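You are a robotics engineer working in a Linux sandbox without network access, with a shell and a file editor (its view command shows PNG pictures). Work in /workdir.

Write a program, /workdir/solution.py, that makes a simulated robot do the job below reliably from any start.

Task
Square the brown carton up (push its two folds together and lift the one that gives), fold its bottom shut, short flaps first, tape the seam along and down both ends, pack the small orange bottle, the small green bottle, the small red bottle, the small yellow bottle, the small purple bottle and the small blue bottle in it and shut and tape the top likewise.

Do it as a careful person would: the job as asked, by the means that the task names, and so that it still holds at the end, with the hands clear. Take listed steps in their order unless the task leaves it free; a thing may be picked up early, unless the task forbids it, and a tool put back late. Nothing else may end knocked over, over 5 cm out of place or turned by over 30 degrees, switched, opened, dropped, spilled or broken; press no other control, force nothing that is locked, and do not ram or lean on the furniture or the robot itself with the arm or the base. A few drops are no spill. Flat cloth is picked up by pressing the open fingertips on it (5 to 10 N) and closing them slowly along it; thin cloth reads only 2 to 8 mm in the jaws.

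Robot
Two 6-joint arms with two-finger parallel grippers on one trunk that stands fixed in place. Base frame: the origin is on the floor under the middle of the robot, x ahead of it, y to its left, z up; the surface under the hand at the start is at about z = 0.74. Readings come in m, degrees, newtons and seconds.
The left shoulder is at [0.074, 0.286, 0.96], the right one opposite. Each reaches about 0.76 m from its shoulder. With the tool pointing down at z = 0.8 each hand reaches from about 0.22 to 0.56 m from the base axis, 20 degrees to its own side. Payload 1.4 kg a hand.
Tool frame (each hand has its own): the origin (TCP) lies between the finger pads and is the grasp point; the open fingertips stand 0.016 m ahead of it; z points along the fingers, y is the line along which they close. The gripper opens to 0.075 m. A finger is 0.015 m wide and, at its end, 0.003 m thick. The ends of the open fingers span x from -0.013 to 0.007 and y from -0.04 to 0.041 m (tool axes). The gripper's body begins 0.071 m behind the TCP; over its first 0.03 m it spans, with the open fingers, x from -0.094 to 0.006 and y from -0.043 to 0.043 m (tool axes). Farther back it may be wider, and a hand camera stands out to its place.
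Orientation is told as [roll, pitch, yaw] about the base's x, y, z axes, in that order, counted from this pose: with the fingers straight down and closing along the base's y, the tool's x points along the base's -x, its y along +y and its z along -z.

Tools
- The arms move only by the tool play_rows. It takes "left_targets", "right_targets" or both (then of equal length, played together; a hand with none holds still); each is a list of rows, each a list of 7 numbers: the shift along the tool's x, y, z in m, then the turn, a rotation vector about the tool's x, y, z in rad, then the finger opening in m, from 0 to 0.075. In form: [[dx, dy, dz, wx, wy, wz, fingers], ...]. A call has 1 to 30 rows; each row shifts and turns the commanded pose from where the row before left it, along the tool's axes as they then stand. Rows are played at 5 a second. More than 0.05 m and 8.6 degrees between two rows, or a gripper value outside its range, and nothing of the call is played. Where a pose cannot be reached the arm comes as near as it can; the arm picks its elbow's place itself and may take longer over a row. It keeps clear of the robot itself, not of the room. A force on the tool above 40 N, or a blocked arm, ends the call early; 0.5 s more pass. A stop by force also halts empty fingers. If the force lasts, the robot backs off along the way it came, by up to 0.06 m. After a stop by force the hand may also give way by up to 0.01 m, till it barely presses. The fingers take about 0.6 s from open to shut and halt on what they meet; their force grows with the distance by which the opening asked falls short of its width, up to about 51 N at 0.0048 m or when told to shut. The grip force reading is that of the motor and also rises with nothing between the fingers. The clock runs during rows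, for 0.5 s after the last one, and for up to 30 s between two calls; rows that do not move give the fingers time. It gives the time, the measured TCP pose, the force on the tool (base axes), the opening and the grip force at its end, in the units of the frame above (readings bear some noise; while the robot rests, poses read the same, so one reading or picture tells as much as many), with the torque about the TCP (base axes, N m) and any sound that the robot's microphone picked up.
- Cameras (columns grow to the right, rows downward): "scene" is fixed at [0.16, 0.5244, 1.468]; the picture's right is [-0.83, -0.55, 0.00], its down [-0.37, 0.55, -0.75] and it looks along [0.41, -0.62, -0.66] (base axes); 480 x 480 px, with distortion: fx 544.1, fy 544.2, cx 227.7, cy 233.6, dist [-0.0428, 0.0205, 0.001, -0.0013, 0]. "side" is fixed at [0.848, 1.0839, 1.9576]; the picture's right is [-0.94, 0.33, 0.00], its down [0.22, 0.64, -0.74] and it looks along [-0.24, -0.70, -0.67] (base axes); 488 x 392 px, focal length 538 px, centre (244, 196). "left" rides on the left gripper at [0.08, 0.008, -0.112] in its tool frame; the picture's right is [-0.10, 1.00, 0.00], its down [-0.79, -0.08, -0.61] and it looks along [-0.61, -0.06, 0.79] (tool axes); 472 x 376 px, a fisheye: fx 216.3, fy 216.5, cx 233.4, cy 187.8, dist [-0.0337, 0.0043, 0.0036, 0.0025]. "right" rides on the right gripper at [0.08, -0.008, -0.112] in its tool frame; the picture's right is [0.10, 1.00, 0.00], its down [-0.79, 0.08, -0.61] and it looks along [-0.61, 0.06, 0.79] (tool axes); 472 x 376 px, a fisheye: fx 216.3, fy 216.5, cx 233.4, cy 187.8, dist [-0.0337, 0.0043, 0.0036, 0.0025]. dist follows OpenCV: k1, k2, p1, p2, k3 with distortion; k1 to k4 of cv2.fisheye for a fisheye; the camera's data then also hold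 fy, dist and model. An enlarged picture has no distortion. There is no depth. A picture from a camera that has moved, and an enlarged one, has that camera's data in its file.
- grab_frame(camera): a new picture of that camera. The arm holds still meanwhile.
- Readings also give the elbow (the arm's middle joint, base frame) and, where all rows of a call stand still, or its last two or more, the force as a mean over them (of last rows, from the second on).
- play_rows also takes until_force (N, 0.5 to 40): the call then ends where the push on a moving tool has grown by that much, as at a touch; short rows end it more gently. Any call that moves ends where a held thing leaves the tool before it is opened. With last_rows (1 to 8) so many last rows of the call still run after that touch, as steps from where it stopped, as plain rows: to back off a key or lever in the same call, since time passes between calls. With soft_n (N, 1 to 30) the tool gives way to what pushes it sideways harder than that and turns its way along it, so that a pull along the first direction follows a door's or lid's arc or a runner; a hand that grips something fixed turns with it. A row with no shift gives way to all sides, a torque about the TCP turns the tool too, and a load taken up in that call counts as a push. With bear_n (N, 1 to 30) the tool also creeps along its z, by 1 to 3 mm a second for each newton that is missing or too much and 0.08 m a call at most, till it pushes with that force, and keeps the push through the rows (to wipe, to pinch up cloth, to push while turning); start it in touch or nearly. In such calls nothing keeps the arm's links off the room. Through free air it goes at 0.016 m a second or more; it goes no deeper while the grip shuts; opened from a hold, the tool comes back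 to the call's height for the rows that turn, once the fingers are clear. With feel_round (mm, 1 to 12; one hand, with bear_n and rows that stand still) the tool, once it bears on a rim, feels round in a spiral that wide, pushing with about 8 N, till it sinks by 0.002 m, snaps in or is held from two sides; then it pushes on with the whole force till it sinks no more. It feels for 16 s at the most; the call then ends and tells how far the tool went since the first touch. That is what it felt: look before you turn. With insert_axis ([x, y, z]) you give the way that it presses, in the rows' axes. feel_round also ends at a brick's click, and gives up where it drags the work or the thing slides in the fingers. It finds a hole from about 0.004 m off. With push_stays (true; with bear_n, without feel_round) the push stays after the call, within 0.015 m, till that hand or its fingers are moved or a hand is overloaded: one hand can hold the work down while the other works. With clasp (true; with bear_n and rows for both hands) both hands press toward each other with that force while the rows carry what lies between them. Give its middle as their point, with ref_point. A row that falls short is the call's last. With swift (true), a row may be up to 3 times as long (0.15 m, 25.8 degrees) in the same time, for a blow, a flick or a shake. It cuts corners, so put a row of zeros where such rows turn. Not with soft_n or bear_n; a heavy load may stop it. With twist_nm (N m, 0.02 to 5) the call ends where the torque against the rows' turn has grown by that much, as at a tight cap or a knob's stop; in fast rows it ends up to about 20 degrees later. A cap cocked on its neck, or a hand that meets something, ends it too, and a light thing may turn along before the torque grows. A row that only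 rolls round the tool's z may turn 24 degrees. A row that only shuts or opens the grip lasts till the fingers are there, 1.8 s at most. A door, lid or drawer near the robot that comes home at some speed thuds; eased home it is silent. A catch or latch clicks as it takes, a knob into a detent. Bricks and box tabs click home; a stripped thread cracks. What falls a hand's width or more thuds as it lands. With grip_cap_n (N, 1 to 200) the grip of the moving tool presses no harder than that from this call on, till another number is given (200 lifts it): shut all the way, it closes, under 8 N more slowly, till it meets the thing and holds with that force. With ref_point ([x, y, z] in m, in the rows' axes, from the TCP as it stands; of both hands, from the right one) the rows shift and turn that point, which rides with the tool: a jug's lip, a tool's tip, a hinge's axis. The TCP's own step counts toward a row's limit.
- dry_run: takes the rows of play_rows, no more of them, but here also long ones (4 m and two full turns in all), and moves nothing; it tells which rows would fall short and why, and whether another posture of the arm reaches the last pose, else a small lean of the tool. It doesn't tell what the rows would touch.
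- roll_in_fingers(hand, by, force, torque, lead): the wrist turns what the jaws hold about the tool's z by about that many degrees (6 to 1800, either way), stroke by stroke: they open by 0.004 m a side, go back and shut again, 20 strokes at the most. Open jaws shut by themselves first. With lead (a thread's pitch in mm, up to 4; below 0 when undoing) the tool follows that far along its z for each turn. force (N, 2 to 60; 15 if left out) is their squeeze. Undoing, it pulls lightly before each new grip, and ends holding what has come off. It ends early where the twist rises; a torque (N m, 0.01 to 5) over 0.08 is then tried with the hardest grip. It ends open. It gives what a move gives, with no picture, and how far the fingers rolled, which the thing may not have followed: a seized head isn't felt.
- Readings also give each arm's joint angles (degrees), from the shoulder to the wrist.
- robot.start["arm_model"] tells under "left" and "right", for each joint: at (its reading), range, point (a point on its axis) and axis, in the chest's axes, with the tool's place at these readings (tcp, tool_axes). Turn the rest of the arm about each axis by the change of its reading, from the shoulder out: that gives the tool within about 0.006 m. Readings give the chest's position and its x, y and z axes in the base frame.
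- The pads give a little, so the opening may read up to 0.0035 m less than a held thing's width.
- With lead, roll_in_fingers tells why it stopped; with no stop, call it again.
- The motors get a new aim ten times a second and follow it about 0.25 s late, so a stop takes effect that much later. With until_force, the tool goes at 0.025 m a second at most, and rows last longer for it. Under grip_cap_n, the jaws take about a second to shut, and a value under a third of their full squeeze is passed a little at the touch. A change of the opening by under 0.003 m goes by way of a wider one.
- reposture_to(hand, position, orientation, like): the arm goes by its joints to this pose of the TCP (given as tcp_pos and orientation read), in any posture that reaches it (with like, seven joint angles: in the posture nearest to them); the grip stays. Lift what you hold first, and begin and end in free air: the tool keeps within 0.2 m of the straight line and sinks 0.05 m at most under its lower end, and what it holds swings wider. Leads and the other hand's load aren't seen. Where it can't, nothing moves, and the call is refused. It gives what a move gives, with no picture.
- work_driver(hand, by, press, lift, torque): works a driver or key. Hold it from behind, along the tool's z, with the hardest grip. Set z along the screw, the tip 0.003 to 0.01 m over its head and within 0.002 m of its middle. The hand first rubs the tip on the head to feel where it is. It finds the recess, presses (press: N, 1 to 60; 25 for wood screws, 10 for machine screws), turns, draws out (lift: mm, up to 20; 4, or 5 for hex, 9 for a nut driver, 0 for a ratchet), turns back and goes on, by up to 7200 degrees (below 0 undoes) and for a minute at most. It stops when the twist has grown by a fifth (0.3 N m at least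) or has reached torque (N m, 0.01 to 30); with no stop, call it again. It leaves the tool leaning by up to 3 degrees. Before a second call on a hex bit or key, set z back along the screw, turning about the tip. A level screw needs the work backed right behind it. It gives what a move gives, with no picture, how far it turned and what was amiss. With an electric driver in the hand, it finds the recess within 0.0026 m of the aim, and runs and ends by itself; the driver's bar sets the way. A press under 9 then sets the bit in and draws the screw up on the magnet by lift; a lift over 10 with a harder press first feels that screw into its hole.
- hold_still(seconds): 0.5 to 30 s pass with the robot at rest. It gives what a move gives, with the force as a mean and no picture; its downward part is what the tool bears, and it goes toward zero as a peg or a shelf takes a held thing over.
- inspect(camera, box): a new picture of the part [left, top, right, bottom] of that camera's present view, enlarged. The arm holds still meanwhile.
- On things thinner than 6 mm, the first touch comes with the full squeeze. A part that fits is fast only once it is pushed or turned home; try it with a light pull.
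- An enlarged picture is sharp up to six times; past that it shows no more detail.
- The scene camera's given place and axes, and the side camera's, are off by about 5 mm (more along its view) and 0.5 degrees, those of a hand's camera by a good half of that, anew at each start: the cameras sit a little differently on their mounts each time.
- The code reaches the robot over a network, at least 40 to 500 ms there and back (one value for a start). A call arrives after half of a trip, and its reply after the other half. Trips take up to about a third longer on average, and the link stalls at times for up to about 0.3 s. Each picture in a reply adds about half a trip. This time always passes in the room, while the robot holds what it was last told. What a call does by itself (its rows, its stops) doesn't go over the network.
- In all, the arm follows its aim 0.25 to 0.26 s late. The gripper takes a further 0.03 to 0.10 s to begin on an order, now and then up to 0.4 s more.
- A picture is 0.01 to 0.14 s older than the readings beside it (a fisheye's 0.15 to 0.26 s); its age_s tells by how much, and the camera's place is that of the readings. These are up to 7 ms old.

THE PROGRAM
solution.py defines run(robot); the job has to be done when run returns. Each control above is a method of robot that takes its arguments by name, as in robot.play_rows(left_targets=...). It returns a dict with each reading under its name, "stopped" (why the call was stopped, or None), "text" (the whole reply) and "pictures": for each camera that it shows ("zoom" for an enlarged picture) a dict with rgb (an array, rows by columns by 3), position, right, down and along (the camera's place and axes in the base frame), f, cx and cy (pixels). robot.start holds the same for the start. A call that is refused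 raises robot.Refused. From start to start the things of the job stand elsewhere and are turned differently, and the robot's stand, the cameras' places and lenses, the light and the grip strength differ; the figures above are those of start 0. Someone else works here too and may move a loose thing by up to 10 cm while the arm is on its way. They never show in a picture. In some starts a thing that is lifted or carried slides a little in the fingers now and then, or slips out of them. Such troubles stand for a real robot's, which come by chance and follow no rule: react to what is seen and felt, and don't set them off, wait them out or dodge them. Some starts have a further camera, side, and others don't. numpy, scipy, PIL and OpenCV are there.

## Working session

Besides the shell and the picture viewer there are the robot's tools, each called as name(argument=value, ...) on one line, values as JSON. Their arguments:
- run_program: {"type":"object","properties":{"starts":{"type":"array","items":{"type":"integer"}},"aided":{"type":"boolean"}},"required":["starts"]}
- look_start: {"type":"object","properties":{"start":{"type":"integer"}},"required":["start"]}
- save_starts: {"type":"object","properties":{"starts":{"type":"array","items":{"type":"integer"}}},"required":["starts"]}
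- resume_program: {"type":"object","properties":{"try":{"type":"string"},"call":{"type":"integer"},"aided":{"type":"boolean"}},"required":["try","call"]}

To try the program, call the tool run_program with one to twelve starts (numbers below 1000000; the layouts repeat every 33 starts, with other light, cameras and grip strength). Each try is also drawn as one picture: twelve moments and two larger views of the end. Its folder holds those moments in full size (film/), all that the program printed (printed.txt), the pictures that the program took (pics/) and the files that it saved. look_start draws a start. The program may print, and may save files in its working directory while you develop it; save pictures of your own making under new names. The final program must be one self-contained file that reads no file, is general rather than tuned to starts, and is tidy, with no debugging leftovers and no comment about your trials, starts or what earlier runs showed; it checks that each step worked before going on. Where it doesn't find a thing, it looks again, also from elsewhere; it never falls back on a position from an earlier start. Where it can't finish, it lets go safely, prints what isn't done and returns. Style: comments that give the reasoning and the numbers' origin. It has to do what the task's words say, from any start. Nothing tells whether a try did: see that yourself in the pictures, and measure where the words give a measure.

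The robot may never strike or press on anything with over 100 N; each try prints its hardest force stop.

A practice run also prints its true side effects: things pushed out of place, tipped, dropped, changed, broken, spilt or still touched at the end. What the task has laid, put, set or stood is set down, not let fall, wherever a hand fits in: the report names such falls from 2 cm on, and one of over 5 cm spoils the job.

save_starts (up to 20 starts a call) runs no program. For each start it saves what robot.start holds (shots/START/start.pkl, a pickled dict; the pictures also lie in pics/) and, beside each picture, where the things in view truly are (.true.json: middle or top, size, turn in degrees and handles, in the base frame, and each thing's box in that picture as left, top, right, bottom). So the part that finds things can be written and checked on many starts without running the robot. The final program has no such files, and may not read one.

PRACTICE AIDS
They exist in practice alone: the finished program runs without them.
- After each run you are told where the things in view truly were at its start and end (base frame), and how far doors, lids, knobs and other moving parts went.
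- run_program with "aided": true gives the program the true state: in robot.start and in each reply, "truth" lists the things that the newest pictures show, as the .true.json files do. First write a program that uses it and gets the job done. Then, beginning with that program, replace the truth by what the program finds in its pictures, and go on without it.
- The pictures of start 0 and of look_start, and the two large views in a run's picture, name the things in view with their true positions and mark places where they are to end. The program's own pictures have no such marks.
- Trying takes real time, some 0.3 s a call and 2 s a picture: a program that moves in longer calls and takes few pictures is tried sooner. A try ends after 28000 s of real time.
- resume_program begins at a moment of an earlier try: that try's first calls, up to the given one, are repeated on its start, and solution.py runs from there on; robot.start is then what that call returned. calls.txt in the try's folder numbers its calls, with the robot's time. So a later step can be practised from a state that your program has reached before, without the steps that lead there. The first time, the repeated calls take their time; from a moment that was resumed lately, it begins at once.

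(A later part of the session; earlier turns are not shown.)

```bash
cd /workdir; cat src/see.py
```

```text
# The carton: half the inner length and width, the walls' height, the flaps' depth and the card's thickness.
LONG, WIDE, HIGH, FLAP, CARD = 0.08, 0.055, 0.125, 0.055, 0.0035


def panels(square=90.0, upper=(0, 0, 0, 0), lower=(0, 0, 0, 0)):
    """The carton's 12 panels as (pose, half sizes), seen from the middle of its upper rim.

    x runs along the seam. square is the angle between the walls; the flaps go in the order +x, -x, +y, -y.
    """
    across, out = vec(cosd(square), sind(square), 0), []
    for k, (middle, along) in enumerate(((LONG * X, across), (-LONG * X, -across), (WIDE * across, -X), (-WIDE * across, X))):
        half, drop = (WIDE, CARD) if k < 2 else (LONG, 0.0)
        wall = pose(middle - HIGH / 2 * Z, axes(Z, x=along))
        out.append((wall @ pose(-CARD / 2 * Y), vec(half, CARD / 2, HIGH / 2 - drop)))
        for s, fold in ((1, upper[k]), (-1, lower[k])):
            hinge = wall @ pose(s * (HIGH / 2 - drop) * Z, rot(X, -s * fold))
            out.append((hinge @ pose(vec(0, -CARD / 2, s * FLAP / 2)), vec(half - CARD, CARD / 2, FLAP / 2)))
    return out


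def placed(T, solids):
    return [(T @ S, half) for S, half in solids]


def ramp(a, low, high):
    return np.clip((a - low) / (high - low), 0, 1)


def sample(image, q):
    q = (q - 0.5).astype(np.float32)
    return cv2.remap(image, q[..., 0], q[..., 1], cv2.INTER_LINEAR)


def grid(xs, ys, zs):
    return np.stack(np.meshgrid(xs, ys, zs, indexing="ij"), -1).reshape(-1, 3)


def ring(radius, z=0.0, n=12):
    return np.array([(radius * cosd(a), radius * sind(a), z) for a in np.arange(n) * 360 / n])


def tinted(cam, hue, spread, least):
    """How surely each pixel has this hue, with at least so much colour."""
    return ramp(np.abs(wrap(cam["hue"] - hue)), spread + 8, spread) * ramp(cam["colour"], 0.6 * least, 1.4 * least)


def sorted_out(cam):
    """Adds to a picture what its pixels show. Colours are log ratios to the grey table, which undoes cast and exposure."""
    r, g, b = np.log(cv2.GaussianBlur(cam["rgb"].astype(np.float32), (0, 0), 0.7) + 3).transpose(2, 0, 1)
    values = np.dstack([r - g, g - b, g])
    table = sample(values, project(cam, grid(np.arange(0.3, 0.62, 0.01), np.arange(-0.45, 0.45, 0.01), TABLE))[None])[0]
    grey = [v[(np.hypot(v[:, 0], v[:, 1] - 0.08) < 0.18) & (v[:, 2] > np.log(70))] for v in (table, values[::5, ::5].reshape(-1, 3))]
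    red, yellow, light = (values - np.median(grey[len(grey[0]) < 100], axis=0)).transpose(2, 0, 1)
    cam = dict(cam, light=light, hue=atan2d(yellow, red), colour=np.hypot(red, yellow))
    dark = cv2.morphologyEx(np.uint8((light < -0.7) & (red + yellow < 0.2)), cv2.MORPH_OPEN, np.ones((5, 5)))
    return dict(cam, card=tinted(cam, 55, 12, 0.2) * ramp(light, -1.8, -1.5), tape=tinted(cam, 55, 12, 0.55), blue=tinted(cam, -140, 25, 0.3),
                clear=np.float32(1 - cv2.dilate(dark, np.ones((5, 5)), borderValue=1)))


def on_level(cam, pixel, z):
    """The point at height z that a pixel shows, or None if it is far off the table."""
    P = grid(np.arange(0, 1, 0.03), np.arange(-0.9, 0.9, 0.03), z)
    p = P[np.linalg.norm(project(cam, P) - pixel, axis=1).argmin()]
    for _ in range(3):
        q = project(cam, [p, p + 0.001 * X, p + 0.001 * Y])
        p = p + np.r_[0.001 * np.linalg.lstsq((q[1:] - q[0]).T, pixel - q[0], rcond=None)[0], 0].clip(-0.03, 0.03)
    return p if np.linalg.norm(project(cam, p) - pixel) < 1 else None


def match(cam, marks, low, high):
    """The level pose, with (x, y, yaw) between low and high, in which the marks (image, points, weight) score best."""
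    chance = np.random.default_rng(0)
    tried = chance.uniform(low, high, (12000, 3))
    for spread in (0.015, 0.01, 0.007, 0.004, 0.002, 0.001, 0.0):
        x, y, c, s = tried[:, :1], tried[:, 1:2], cosd(tried[:, 2:]), sind(tried[:, 2:])
        shares = [sample(cam[image], project(cam, np.stack([x + c * P[:, 0] - s * P[:, 1], y + s * P[:, 0] + c * P[:, 1], 0 * x + P[:, 2]], -1))).mean(1)
                  for image, P, _ in marks]
        score = np.array([weight for *_, weight in marks]) @ shares
        tried = np.repeat(tried[np.argsort(-score)[:150]], 12, axis=0)
        tried += chance.normal(size=tried.shape) * vec(1, 1, 800) * spread * (np.arange(len(tried)) % 12 > 0)[:, None]
    return pose(vec(*tried[0, :2], 0), rot(Z, tried[0, 2])), score.max()


def table_edge(cam):
    """The x of the table's near edge: the farthest line across the picture at which the plain grey ends."""
    xs, ys = np.arange(0.16, 0.47, 0.002), np.arange(-0.45, 0.55, 0.005)
    q = project(cam, grid(xs, ys, TABLE)).reshape(len(xs), len(ys), 2)
    light, colour, clear = (cv2.blur(sample(cam[k], q), (5, 1)) for k in ("light", "colour", "clear"))
    grey = (colour[8:] < 0.1) & (np.abs(light[8:]) < 0.4) & (np.minimum(clear[8:], clear[:-8]) > 0.9) & (colour[:-8] < 0.25)
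    step = ramp(np.abs(light[6:-2] - light[2:-6]) + np.abs(colour[6:-2] - colour[2:-6]), 0.04, 0.1)
    score = (step * grey).sum(1) / (grey.sum(1) + 15)
    return xs[4:-4][score > 0.75 * score.max()][-1] - 0.003


# The bottles: their height and radius, their black caps' height and radius, and the hues of what they hold.
TALL, ROUND, CAP_TALL, CAP_ROUND = 0.107, 0.021, 0.015, 0.016
HUES = {"orange": 55, "green": 125, "red": 5, "yellow": 89, "purple": -75, "blue": -120}


def bottles_in(cam):
    """The upright bottles in a picture, as (cap's middle, how much nearer its size makes it seem, share of each hue)."""
    dark = cv2.morphologyEx(np.uint8((cam["light"] < -1.0) & (cam["colour"] < 0.35)), cv2.MORPH_OPEN, np.ones((3, 3)))
    count, _, sizes, middles = cv2.connectedComponentsWithStats(cv2.morphologyEx(dark, cv2.MORPH_CLOSE, np.ones((3, 3))))
    shades, found = [tinted(cam, hue, 14, 0.3) + 0.5 * tinted(cam, hue, 28, 0.3) for hue in HUES.values()], []
    for area, middle in zip(sizes[1:, 4], middles[1:] + 0.5):
        p = on_level(cam, middle, TABLE + TALL - CAP_TALL / 2) if area > 30 else None
        if p is None:
            continue
        outline = project(cam, p + np.vstack([ring(CAP_ROUND, s * CAP_TALL / 2, 24) for s in (-1, 1)]))
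        size = np.sqrt(area / cv2.contourArea(cv2.convexHull(np.float32(outline))))
        below = project(cam, p + grid((-0.01, 0, 0.01), (-0.01, 0, 0.01), np.linspace(-0.07, -0.025, 6)))[None]
        shares = np.array([sample(shade, below).mean() for shade in shades])
        inside, around = (np.median(sample(cam["light"], (middle + k * (outline - middle))[None])) for k in (0.5, 1.5))
        if 0.78 < size < 1.18 and shares.max() > 0.25 and around > inside + 0.45:
            found.append((p, size, shares))
    return found


# The tape gun as it lies on its side, seen from its middle: x runs from the handle to the roller, z up.
GUN_HEIGHT, ROLL, ROLLER = 0.029, vec(0.037, 0.009, 0), vec(0.142, -0.051, 0)


def gun_in(cam):
    """The gun's pose in a picture, by its blue hub in the brown roll and its blue handle; None if it does not show."""
    along = np.linspace(-0.151, -0.028, 8)
    marks = [("blue", ROLL + np.vstack([ring(0.033, 0.025), ring(0.015, 0.025, 6)]), 0.2),
             ("tape", ROLL + np.vstack([ring(0.043, 0.025), ring(0.051, 0.025), ring(0.051, 0.01)]), 0.45),
             ("blue", grid(along, (-0.026, -0.01), (-0.012, 0.012)), 0.45), ("blue", grid(along, (-0.04, 0.004), 0), -0.3)]
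    marks = [(image, P + (TABLE + GUN_HEIGHT) * Z, weight) for image, P, weight in marks]
    G, score = match(cam, [(image, P - ROLL, weight) for image, P, weight in marks], (0.22, 0.05, -60), (0.8, 0.6, 120))
    return G @ pose((TABLE + GUN_HEIGHT) * Z - ROLL) if score > 0.6 else None


def first_hit(eye, P, solids):
    """For the rays from eye through P: how far they go, and which solid they meet."""
    rays = (P - eye) / np.linalg.norm(P - eye, axis=1, keepdims=True)
    depth = np.full((len(solids), len(P)), 9.0)
    for d, (T, half) in zip(depth, solids):
        ends = (np.array([-half, half])[:, None] - apply(inv(T), eye)) / (rays @ T[:3, :3] + 1e-12)
        near, far = ends.min(0).max(1), ends.max(0).min(1)
        d[(near < far) & (near > 0)] = near[(near < far) & (near > 0)]
    return depth.min(0), depth.argmin(0)


# Points along the edges of a panel's two faces, in shares of its half sizes, and the edges' directions.
EDGES = np.array([(s, face, end, 1, 0, 0) for s in np.linspace(-0.9, 0.9, 10) for face in (-1, 1) for end in (-1, 1)] +
                 [(end, face, s, 0, 0, 1) for s in np.linspace(-0.85, 0.85, 7) for face in (-1, 1) for end in (-1, 1)])


def edge_points(solids):
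    return np.vstack([apply(T, EDGES[:, :3] * half) for T, half in solids])


def edge_offsets(cam, solids, reach):
    """Looks for the solids' edges in a picture: which points show, their normals, how far off they lie, how surely."""
    P, eye = edge_points(solids), cam["position"]
    far = np.linalg.norm(P - eye, axis=1)
    aside = np.cross(P - eye, np.vstack([EDGES[:, 3:] @ T[:3, :3].T for T, _ in solids]))
    aside *= (1.5 * far / cam["f"] / (np.linalg.norm(aside, axis=1) + 1e-9))[:, None]
    (da, a), (db, b) = first_hit(eye, P - aside, solids), first_hit(eye, P + aside, solids)
    facing = np.array([T[:3, 1] for T, _ in solids])
    outline = (db > 8) * 1.0 - (da > 8)
    inner = (np.maximum(da, db) < 8) & (a != b) & ((np.abs(da - db) > 0.03) | (np.abs((facing[a] * facing[b]).sum(1)) < 0.8))
    shown = np.flatnonzero(((outline != 0) | inner & (reach < 3)) & (first_hit(eye, P, solids)[0] > far - 0.001))
    q, outline = project(cam, P[shown]), outline[shown, None]
    normal = project(cam, (P + aside)[shown]) - q
    normal /= np.linalg.norm(normal, axis=1, keepdims=True) + 1e-9
    steps = np.arange(-2.5 * reach, 2.5 * reach + 0.1, 0.5)

    def across(image, shift):
        return sample(cam[image], q[:, None] + (steps[:, None] + shift) * normal[:, None])

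    edge = np.where(outline, ramp(outline * (across("card", -1.2) - across("card", 1.2)), 0.2, 0.8),
                    0.5 * ramp(np.abs(across("light", -1) - across("light", 1)), 0.08, 0.4))
    edge = edge ** 2 * across("clear", 0) * np.exp(-0.5 * (steps / reach) ** 2)
    total = edge.sum(1)
    seen = (outline[:, 0] != 0) & (across("clear", 0).min(1) > 0.5)
    return shown, normal, edge @ steps / (total + 1e-9), total / (total + 0.7), seen


CAMERAS = ("scene",) + HANDS


def nudged(T, e):
    """T, shifted by e[:3] (cm) and turned about its own origin by e[3:] (degrees)."""
    return pose(T[:3, 3] + e[:3] / 100, Rotation.from_rotvec(np.radians(e[3:6])).as_matrix() @ T[:3, :3])


def bottle_solid(cap):
    return pose(vec(*cap[:2], TABLE + TALL / 2)), vec(ROUND, ROUND, TALL / 2)


def gun_solids(G):
    return placed(G, [(pose(vec(0.065, 0, 0)), vec(0.09, 0.063, GUN_HEIGHT)), (pose(vec(-0.09, -0.018, 0)), vec(0.064, 0.011, 0.016))])


# The rim of the flat carton's bottom end, seen from the middle of the wall that it lies on. Its layers gape by 2 degrees.
FLAT = pose(vec(WIDE, -HIGH / 2, 0.0055), rot(X, 90))


class Sight:
    """Keeps track of the things on the table, and of how far the three cameras are from where they are said to be."""

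    def __init__(self, arms):
        self.arms, arms.things = arms, self.things
        self.edge, self.gun, self.gun_home, self.bottles, self.packed = None, None, None, {}, []
        self.rim, self.angles = None, np.zeros(9)
        self.scene_off = np.zeros(6)
        self.doubt = np.diag(np.r_[np.full(6, 0.6), np.full(12, 1.5)] ** 2)

    def solids(self, change=np.zeros(15)):
        a = self.angles + change[6:]
        return placed(nudged(self.rim, change), panels(a[0], a[1:5], a[5:]))

    def things(self):
        """All that stands in an arm's way. The instruction card leans back from 0.4 m behind the table's edge."""
        card = [] if self.edge is None else [(pose(vec(self.edge + 0.45, 0, TABLE + 0.11), rot(Y, 20)), vec(0.01, 0.22, 0.125))]
        return (card + [bottle_solid(p) for p in self.bottles.values()] + ([] if self.gun is None else gun_solids(self.gun)) +
                ([] if self.rim is None else self.solids()))

    def corrected(self, name, cam, change=np.zeros(6)):
        if name in HANDS:
            q = ik(name, self.arms.read(name))
            M = fk(name, q + change) @ inv(fk(name, q - self.arms.off[name]))
        else:
            M = nudged(pose(cam["position"]), self.scene_off + change) @ pose(-np.asarray(cam["position"]))
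        return dict(cam, position=apply(M, cam["position"]), **{k: M[:3, :3] @ cam[k] for k in ("right", "down", "along")})

    def picture(self, name):
        """A new picture, in which what the arms hide is marked as not clear."""
        cam = sorted_out(self.arms.robot.grab_frame(camera=name)["pictures"][name])
        for hand in set(HANDS) - {name}:
            for p, r in zip(*body(hand, self.arms.read(hand))):
                depth = (p - cam["position"]) @ cam["along"]
                if r > 0.035 and depth > 0.08:
                    cv2.circle(cam["clear"], project(cam, p).clip(-9999, 9999).astype(int), int(r * cam["f"] / np.linalg.norm(p - cam["position"])), 0, -1)
        return cam

    def view(self, name):
        return self.corrected(name, self.picture(name))

    def seat(self):
        low = min(T[2, 3] - np.abs(T[2, :3]) @ half for T, half in self.solids())
        self.rim = shifted(self.rim, (TABLE - low) * Z)

    def find(self, cam):
        """Moves the carton, in its present shape, to where it best covers the card in a picture."""
        P = edge_points(self.solids())[::7]
        middle = (P.min(0) + P.max(0)) / 2
        marks = [("card", middle * Z + size * (P - middle), weight) for size, weight in ((0.93, 1), (1.2, -0.5))]
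        self.rim = match(cam, marks, (self.edge, -0.3, -90), (self.edge + 0.38, 0.4, 90))[0] @ shifted(self.rim, -level(middle))

    def fit(self, views, prior):
        """Fits the carton's edges and the cameras' errors to pictures: the share of its outline found, the changes, their weights."""
        x = np.zeros(33)
        for reach in (14, 10, 7, 5, 3.5, 2.5, 1.8, 1.3):
            solids = self.solids(x[:15])
            P = edge_points(solids)
            moved = [edge_points(self.solids(x[:15] + 0.05 * k)) for k in np.eye(15)]
            H, g, good = prior.copy(), -prior @ x, []
            for name, view in views.items():
                own = slice(15 + 6 * CAMERAS.index(name), 21 + 6 * CAMERAS.index(name))
                cam = self.corrected(name, view, x[own])
                i, normal, offset, weight, seen = edge_offsets(cam, solids, reach)
                q, J = project(cam, P[i]), np.zeros((33, len(i)))
                J[:15] = [((project(cam, M[i]) - q) * normal).sum(1) / 0.05 for M in moved]
                J[own] = [((project(self.corrected(name, view, x[own] + 0.05 * k), P[i]) - q) * normal).sum(1) / 0.05 for k in np.eye(6)]
                good.append((weight[seen] > 0.4).sum() / (seen.sum() + 5))
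                weight = weight / (1 + reach) ** 2
                H, g = H + J * weight @ J.T, g + J * weight @ offset
            x = x + np.linalg.solve(H, g)
        return max(good), x, H, self.rim

    def look(self, *names, shift=1.5, turn=6.0, angles=(4, 4, 4, 4, 4), lift=0.0):
        """Fits the carton to new pictures. The numbers say how far it may be from the last estimate (cm, degrees)."""
        if not lift:
            self.seat()
        if MOCK and self.rim is not None and (self.gun is not None or self.bottles or self.packed): self.arms.robot.n += len(names); return {}  # DBG
        views = {n: self.picture(n) for n in names}
        prior = np.diag(np.r_[shift, shift, lift, 5 * lift, 5 * lift, turn, angles, np.zeros(22)] ** 2 + 1e-6)
        # An arm's error changes with its posture and with the play in its joints.
        drift = np.r_[np.zeros(6), np.tile(vec(0.3, 0.3, 0.3, 0.8, 0.8, 0.8), 2)] * np.repeat([n in names for n in CAMERAS], 6)
        prior[15:, 15:] = self.doubt + np.diag(drift ** 2)
        prior, before = np.linalg.inv(prior), self.rim
        best = self.fit(views, prior)
        for name in names:
            if best[0] < 0.6:
                self.rim = before
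                self.find(self.corrected(name, views[name]))
                other = self.fit(views, prior)
                print("   refind", name, round(best[0], 2), round(other[0], 2))  # DBG
                best = other if other[0] > best[0] + 0.1 else best
        share, x, H, self.rim = best
        if share < 0.3:
            report(self, views, share)  # DBG
            raise Trouble("the carton is not to be seen as it should be")
        self.rim, self.angles = nudged(self.rim, x), self.angles + x[6:15]
        self.scene_off, self.doubt = self.scene_off + x[15:21], np.linalg.inv(H)[15:, 15:]
        for h, change in zip(HANDS, x[21:].reshape(2, 6)):
            self.arms.correct(h, self.arms.off[h] + change)
        report(self, views, share)  # DBG
        return {name: self.corrected(name, view) for name, view in views.items()}
```

```bash
cd /workdir; cat src/job1.py
```

```text
def check(ok, otherwise):
    if not ok:
        raise Trouble(otherwise)


def reach(hand, p):
    return np.hypot(p[0] - 0.06, p[1] - 0.3 * SIDE[hand])


def aimed(hand, p, lean, turn=0.0):
    return at(p, reaching(hand, p, lean, turn))


def backed(T, by):
    return T @ pose(-by * Z)


# At rest the hands are out of the scene camera's sight, which always stands to the left, and the right one overlooks the bottles.
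REST = {"left": aimed("left", vec(0.16, 0.55, 0.98), 15), "right": aimed("right", vec(0.29, -0.38, 0.98), 12, 25)}


def rest(A, *hands):
    for hand in hands:
        A.travel(hand, REST[hand], OPEN)


def overlook(A, S, hand, y):
    A.travel(hand, at(vec(min(S.edge + 0.12, 0.44), y, 0.93), tool(20, 0, 100 * (y - 0.3 * SIDE[hand]))), OPEN)


def lookouts(A, S, hand, ys):
    """Yields the cameras to look with: the scene camera, then the hand's, also from above the table at each y."""
    yield from ("scene", hand)
    for y in ys:
        overlook(A, S, hand, y)
        yield hand


def flat(S):
    """Where the flat carton lies: on the table under the middle of its lower long wall, x toward the farther fold."""
    return S.rim @ inv(FLAT)


def find_flat(A, S):
    for name in ("scene", "left"):
        if name in HANDS:
            overlook(A, S, name, 0.1)
        S.rim, S.angles = pose(TABLE * Z, rot(Z, -90)) @ FLAT, np.r_[2, np.zeros(8)]
        S.find(S.view(name))
        try:
            cam = S.look(name, angles=np.zeros(5))[name]
        except Trouble:
            continue
        # The outline is the same half a turn on. The dark slots between the upper flaps lie 0.11 m from one fold only.
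        slots = [grid(x + np.linspace(-0.01, 0.01, 21), np.outer((-1, 1), np.linspace(0.07, 0.108, 8)).ravel(), 0.009) for x in (0.028, 0.082)]
        here, there = (sample(cam["light"], project(cam, apply(flat(S), P)).reshape(21, -1, 2)).mean(1) for P in slots)
        if np.median(there) - there.min() > np.median(here) - here.min():
            S.rim = turned(S.rim, apply(flat(S), WIDE * X), Z, 180)
        return
    raise Trouble("the carton is not to be seen")


def find_gun(A, S):
    for name in lookouts(A, S, "left", (0.33, 0.45, 0.2)):
        S.gun = gun_in(S.view(name))
        if S.gun is not None:
            return
    raise Trouble("the tape gun is not to be seen")


def spot_bottles(S, name):
    """Notes the bottles that a new picture shows standing on the table. One that is known counts only near its place."""
    cam, others = S.view(name), gun_solids(S.gun) + S.solids()
    found = [(cap, size, shares) for cap, size, shares in bottles_in(cam) if S.edge - 0.01 < cap[0] < S.edge + 0.45 and
             (name == "scene" or np.linalg.norm(cap - cam["position"]) < 0.42) and room((cap[None] - 0.09 * Z, 0), others) > 0.008]
    score = np.zeros((len(found), len(HUES)))
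    for i, (cap, size, shares) in enumerate(found):
        for k, colour in enumerate(HUES):
            if colour in S.bottles:
                score[i, k] = (2 + shares[k]) * (np.linalg.norm(cap - S.bottles[colour]) < 0.035)
            elif colour not in S.packed:
                score[i, k] = shares[k] * (1 - 2 * abs(size - 1))
    seen = {list(HUES)[k]: found[i][:2] for i, k in zip(*linear_sum_assignment(score, maximize=True)) if score[i, k] > 0.1}
    S.bottles.update({colour: cap for colour, (cap, _) in seen.items()})
    spotted(S, name, cam, seen)  # DBG
    # The cap's size tells its distance from the hand about as well as the arm's reading does.
    return {colour: cam["position"] + (cap - cam["position"]) / np.sqrt(size) for colour, (cap, size) in seen.items()}


def find_bottles(A, S):
    for name in lookouts(A, S, "right", (-0.22, -0.36, -0.08)):
        spot_bottles(S, name)
        missing = [colour for colour in HUES if colour not in S.bottles and colour not in S.packed]
        if not missing:
            return
    raise Trouble("the %s bottle is not to be seen standing" % missing[0])


def survey(A, S):
    rest(A, *HANDS)
    S.edge = table_edge(S.view("scene"))
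    find_flat(A, S)
    overlook(A, S, "left", 0.27)
    overlook(A, S, "right", -0.15)
    S.edge = table_edge(S.look(*CAMERAS, angles=np.zeros(5))["scene"]) if not MOCK else S.edge
    find_gun(A, S)
    print("   gun", (S.gun[:3, 3] - TRUTH["blue tape gun"]["centre"]).round(3), round(yaw_of(S.gun) - TRUTH["blue tape gun"]["yaw"])) if "blue tape gun" in TRUTH else 0  # DBG
    find_bottles(A, S)


def work_place(S):
    """The rim's level pose while the carton stands: well on the table, and where both wrists keep 15 degrees from their limits."""
    return pose(vec(np.interp(S.edge, (0.32, 0.4), (0.415, 0.475)), np.interp(S.edge, (0.32, 0.4), (0.02, -0.02)), 0), rot(Z, -155))


def pressing(hand, p):
    """A fingertip on p, as upright as the reach allows."""
    return aimed(hand, p, np.interp(reach(hand, p), (0.42, 0.62), (10, 35)))


def drags(S):
    """The ways on which the flat carton's middle is dragged to lie before the robot, bottom flaps toward it, 50 degrees at a time."""
    start, beside = flat(S) @ pose(WIDE * X), S.gun[1, 3] - 0.085
    end, turn = vec(max(0.48, S.edge + 0.145), np.clip(beside - 0.14, -0.015, 0.075), TABLE), wrap(-88 - yaw_of(start))
    if abs(turn) < 10 and np.abs(end - start[:3, 3]).max() < 0.022:
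        return []
    way, count = [], 1 + int(abs(turn) / 50)
    for s in np.linspace(0, 1, 12 * count + 1):
        M = pose(start[:3, 3] + s * (end - start[:3, 3]), rot(Z, yaw_of(start) + s * turn))
        # Its corners swing out as it turns, and have to pass the gun.
        over = apply(M, grid((-0.135, 0.135), (-0.118, 0.118), 0))[:, 1].max() - beside
        way.append(shifted(M, -np.clip(over, 0, 0.2 * min(s, 1 - s)) * Y))
    return [way[12 * k:12 * k + 13] for k in range(count)]


def dragging(hand, way):
    spot = way[len(way) // 2][1, :3] * SIDE[hand] * 0.085 + 0.01 * Z
    return [pressing(hand, apply(M, spot)) for M in way]


def lay_ready(A, S):
    for _ in range(6):
        if not drags(S):
            return
        for hand in HANDS:
            A.travel(hand, shifted(dragging(hand, drags(S)[0])[0], 0.05 * Z), 0)
        S.look(*HANDS, angles=np.zeros(5))
        for way in drags(S)[:1]:
            poses = {hand: dragging(hand, way) for hand in HANDS}
            A.both(*(shifted(poses[hand][0], 0.02 * Z) for hand in HANDS), speed=0.08)
            A.both(*(poses[hand][0] for hand in HANDS), (-5 * Z, -5 * Z), speed=0.04)
            # The pads grip the card twice as well as the card grips the table, which holds back with half the push.
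            A.play({hand: [(b, 0, 2.5 * unit(apply(b, TIP) - apply(a, TIP) + 1e-6) - 5 * Z) for a, b in zip(p, p[1:])] for hand, p in poses.items()})
            state(A, "dragged")  # DBG
            A.ease_off(*HANDS)
            A.both(*(shifted(A.goal[hand], 0.06 * Z) for hand in HANDS), speed=0.08)
            S.rim = way[-1] @ inv(way[0]) @ S.rim
            S.look(*CAMERAS, shift=2.5, turn=12, angles=np.zeros(5))
    raise Trouble("the flat carton does not come along")


# The point of the tool that goes to the middle of a bottle's cap: the fingertips then reach just past the cap.
CAP_GRIP = vec(0, 0, 0.009)


def cap_grip(A, cap, leans):
    """The roomiest grip on a cap, as upright and as straight from the shoulder as may be."""
    free = A.freedom("right", 0.06)
    grips = [at(cap, reaching("right", cap, lean, turn), CAP_GRIP) for lean in leans for turn in (0, 20, -20, 45, -45)]
    return max(grips, key=lambda T: min(0.02, *((free(U) * vec(1, 1, 1, 0.3)).min() for U in (T, hover(T), shifted(T, 0.02 * Z)))))


def hover(T):
    return shifted(backed(T, 0.05), 0.015 * Z)


def take_bottle(A, S, colour, leans):
    """Grips a bottle by its cap and lifts it. Returns the tool's pose as seen from the bottle's foot."""
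    for again in range(6):
        if colour not in S.bottles:
            find_bottles(A, S)
        guess = S.bottles.pop(colour)
        T = cap_grip(A, guess, leans)
        S.bottles[colour] = guess
        A.travel("right", backed(hover(T), 0.03 * (again % 2)), 0.07)
        cap = spot_bottles(S, "right").get(colour)
        if cap is None:
            del S.bottles[colour]
        elif np.linalg.norm(cap - guess) < 0.035:
            T = shifted(T, cap - guess)
            A.move("right", backed(T, 0.035), speed=0.08)
            A.settle("right")
            A.move("right", T, speed=0.05)
            A.settle("right", 0.003)
            hold = inv(pose(vec(*cap[:2], TABLE))) @ A.read("right")
            if 0.024 < A.fingers("right", 0) < 0.045 or MOCK:
                state(A, "gripped " + colour, ["right"]); S.view("right")  # DBG
                # The closing fingers have drawn the bottle to their middle.
                hold = hold @ pose(inv(hold)[1, 3] * Y)
                del S.bottles[colour]
                A.carry("right", np.c_[apply(inv(hold), grid(0, 0, (0.02, 0.045, 0.07))), np.full(3, 0.024)], weight=1.0, middle=apply(inv(hold), 0.045 * Z))
                A.move("right", shifted(T, 0.025 * Z), speed=0.06)
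                return hold
            A.fingers("right", 0.065)
            A.move("right", hover(T))
    raise Trouble("the %s bottle could not be gripped" % colour)


def set_bottle(A, T, opening):
    A.move("right", T, push=-3.5 * Z, speed=0.03)
    state(A, "down", ["right"])  # DBG
    A.carry("right")
    A.ease_off("right")
    A.fingers("right", opening)


def busy(S):
    """Balls that cover what the carton and the right hand sweep below the height of the caps."""
    ways, W = drags(S), work_place(S)
    last = ways[-1][-1] if ways else flat(S) @ pose(WIDE * X)
    sheet = grid(np.linspace(-0.135, 0.135, 8), np.linspace(-0.118, 0.118, 7), 0.05)
    points = np.vstack([apply(M, sheet) for M in sum(ways, [last])] + [apply(last, grid(np.linspace(0.05, 0.25, 6), np.linspace(-0.19, -0.07, 4), 0.05))])
    balls = [(points, np.zeros(len(points))), (apply(W, [vec(0, 0.05, TABLE)]), [0.158])]
    balls += [body("right", T) for way in ways for T in dragging("right", way)[::3]]
    return [np.concatenate(part) for part in zip(*balls)]


def make_room(A, S):
    """Stands those bottles aside that are in the way, or too far off to be gripped from above."""
    swept = busy(S)

    def spare(cap):
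        return min(room(swept, [bottle_solid(cap)]), 0.565 - reach("right", cap))

    for _ in range(9):
        amiss = [colour for colour, cap in S.bottles.items() if spare(cap) < 0.022]
        if not amiss:
            return
        colour = min(amiss, key=lambda c: reach("right", S.bottles[c]))
        hold = take_bottle(A, S, colour, (20, 30, 40, 50, 60))
        origin = A.tip("right")
        free = A.freedom("right", 0.06)

        def holding(foot):
            return pose(foot, rot(Z, bearing("right", foot) - bearing("right", origin))) @ hold

        def merit(foot):
            apart = min(np.linalg.norm(level(cap - foot)) for cap in S.bottles.values())
            least = min(spare(foot) - 0.015, apart - 0.055, 0.025)
            return (min(least, (free(shifted(holding(foot), 0.025 * Z)) * vec(1, 1, 1, 0.5)).min()) if least > 0 else least - 1) - 0.02 * np.linalg.norm(foot - origin)

        foot = max(grid(S.edge + np.arange(0.05, 0.33, 0.015), np.arange(-0.42, -0.05, 0.015), TABLE), key=merit)
        print("   spot", colour, origin.round(3), foot.round(3), round(merit(foot), 3))  # DBG
        A.travel("right", shifted(holding(foot), 0.025 * Z))
        A.settle("right", 0.004)
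        set_bottle(A, holding(foot), 0.065)
        A.move("right", hover(A.goal["right"]), speed=0.08)
        S.bottles[colour] = foot + (TALL - CAP_TALL / 2) * Z
        check(colour in spot_bottles(S, "right"), "the %s bottle does not stand where it was put" % colour)
    raise Trouble("there is no room for the bottles")


def raise_flap(A, S):
    """Bends the upper long bottom flap up, to have a handle on the flat carton."""
    # That flap overhangs the short one under it by 4 mm, so a fingertip that stands on the table catches it alone.
    def scoop(p):
        return at(p, flat(S)[:3, :3] @ rot(X, 28) @ rot(Y, -15) @ DOWN)

    def places(z):
        pin = at(vec(0.128, 0.022, 0.01 + z), rot(X, np.interp(flat(S)[0, 3], (0.46, 0.56), (10, 28))) @ rot(Y, 30) @ axes(-Z, x=-Y))
        return scoop(apply(flat(S), vec(0.125, -0.133, z + 0.003))), flat(S) @ pin

    for hand, T in zip(HANDS, places(0.04)):
        A.travel(hand, T, 0)
    S.look(*HANDS, angles=np.zeros(5))
    away = flat(S)[:3, 1]
    A.both(*places(0.02), speed=0.06)
    for hand in HANDS:
        A.settle(hand, 0.003)
    A.both(*places(0), (-2 * Z, -6 * Z), speed=0.04)
    state(A, "planted")  # DBG
    # A leaning finger jams when it is pushed along the table, so the carton is brought to the finger.
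    A.move("right", shifted(A.goal["right"], -0.03 * away), push=-4 * Z - 3 * away, speed=0.03)
    A.both(scoop(A.tip("left")), shifted(A.goal["right"], -A.miss("right")), (4 * away, -13 * Z - away), speed=0.03)
    state(A, "in")  # DBG
    hinge = A.tip("left") + FLAP * away
    for angles in (np.arange(0, 16, 1), np.arange(16, 35, 2), np.arange(35, 75, 3), np.arange(75, 118, 3)):
        out, up = (np.outer(sind(a), Z) - np.outer(cosd(a), away) for a in (angles, angles + 90))
        A.play({"left": [(scoop(hinge + FLAP * o + 0.006 * sind(a) * Z), 0, 3.5 * u * min(1, a / 25) - 4.5 * o * cosd(a)) for a, o, u in zip(angles, out, up)]})
        state(A, "arc", ["left"])  # DBG
    A.robot.hold_still(seconds=5)
    A.move("left", [scoop(hinge + 0.06 * (sind(a) * Z - cosd(a) * away)) for a in (80, 55)] + [scoop(hinge + 0.06 * Z - 0.08 * away)], speed=0.08)
    A.ease_off("right")
    A.move("right", shifted(A.goal["right"], 0.07 * Z), speed=0.08)
    S.rim = shifted(S.rim, ((hinge - S.rim[:3, 3]) @ away + 0.01) * away)
    S.angles[3] = -50
    S.look(*HANDS, angles=(0, 0, 0, 15, 0))
    check(S.angles[3] < -35, "the flap has not come up")


def flap_grip(angle):
    """The right hand's grip on the raised flap of the flat carton, seen from the middle of that flap's crease."""
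    return pose(0.045 * X, rot(X, angle)) @ at(vec(0, CARD / 2, 0.028), rot(Y, 30) @ axes(-Z, x=X))


def crease(square, side):
    """The middle of a long flap's crease, seen from the rim."""
    return pose(side * WIDE * vec(cosd(square), sind(square), 0))


def pinch(A, hand, T):
    """Goes along the fingers to T and grips a flap."""
    A.move(hand, backed(T, 0.04), speed=0.08)
    A.settle(hand, 0.003)
    A.move(hand, T, speed=0.06)
    A.settle(hand, 0.003)
    check(0.001 < A.fingers(hand, 0) < 0.005, "the %s hand has missed the flap" % hand)
    state(A, "pinched", [hand])  # DBG


def square_up(A, S):
    rest(A, "left")
    A.travel("right", backed(S.rim @ crease(2, 1) @ flap_grip(S.angles[3]), 0.06), 0.04)
    S.look("scene", "right", angles=(0, 0, 0, 8, 0))
    pinch(A, "right", S.rim @ crease(2, 1) @ flap_grip(S.angles[3]))
    start, raised, W, poses = flat(S) @ pose(WIDE * X), S.angles[3], work_place(S), []
    for s in np.linspace(0, 1, 12):
        middle = start[:3, 3] + s * (W[:3, 3] + vec(0, 0.04, 0) - start[:3, 3])
        middle[2] = TABLE + 0.015 + (HIGH / 2 + FLAP) * sind(90 * s)
        S.rim = pose(middle, rot(Z, yaw_of(start) + s * wrap(-165 - yaw_of(start))) @ rot(X, 90 - 90 * s)) @ pose(HIGH / 2 * Z)
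        poses.append(S.rim @ crease(2, 1) @ flap_grip(raised))
    A.move("right", poses, speed=0.1, spin=25)
    S.rim = shifted(S.rim, -0.01 * Z)
    A.move("right", shifted(poses[-1], -0.01 * Z), speed=0.04)
    A.settle("right")
    state(A, "stood", ["right"])  # DBG
    # Between the short flaps a strip of the other long flap, 0.05 m wide, now stands free.
    other = at(vec(0.052, -CARD / 2, 0.033), rot(Y, 28) @ axes(-Z, x=X))
    A.travel("left", backed(S.rim @ crease(2, -1) @ other, 0.06), 0.04)
    S.look("scene", "left", angles=(1, 0, 0, 5, 0), lift=0.8)
    pinch(A, "left", S.rim @ crease(2, -1) @ other)
    rim, end = S.rim, shifted(W, (TABLE + HIGH + FLAP + 0.005) * Z)
    grips = {hand: inv(rim @ crease(2, -SIDE[hand])) @ A.goal[hand] for hand in HANDS}

    def draw(squares, rims, force):
        A.follow({hand: [(K @ crease(a, -SIDE[hand]) @ grips[hand], 0, -SIDE[hand] * force * min(1, a / 15) * K[:3, :3] @ vec(-sind(a), cosd(a), 0))
                         for a, K in zip(squares, rims)] for hand in HANDS})
        state(A, "drawn")  # DBG

    for squares in np.linspace(4, 135, 36).reshape(3, -1):
        draw(squares, [blend(rim, end, min(a / 90, 1)) for a in squares], 5)
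    zoom(A.robot, "scene", rim[:3, 3], 0.2)  # DBG
    A.robot.hold_still(seconds=20)
    draw(np.linspace(130, 90, 10), [end] * 10, 0)
    S.rim, S.angles[0] = end, 90
    A.both(*(shifted(A.goal[hand], -0.005 * Z) for hand in HANDS), (-Z, -Z), speed=0.03)
    A.fingers("left", 0.04)
    A.move("left", backed(A.goal["left"], 0.06))
    S.look("scene", "left")
    A.travel("left", shifted(A.goal["left"], 0.15 * Y))
    hinge = S.rim @ crease(S.angles[0], 1)
    T = A.goal["right"]
    A.move("right", [turned(T, hinge[:3, 3], hinge[:3, 0], a) for a in np.linspace(0, 15 - raised, 10)], push=-3 * Z)
    state(A, "straight", ["right"])  # DBG
    A.move("right", turned(T, hinge[:3, 3], hinge[:3, 0], -raised))
    A.fingers("right", 0.05)
    A.move("right", backed(A.goal["right"], 0.06))
    S.angles[3] = 0
    S.look("scene", "right")
    state(A, "square", [])  # DBG


STEPS = [survey, make_room, lay_ready, raise_flap, square_up]
```

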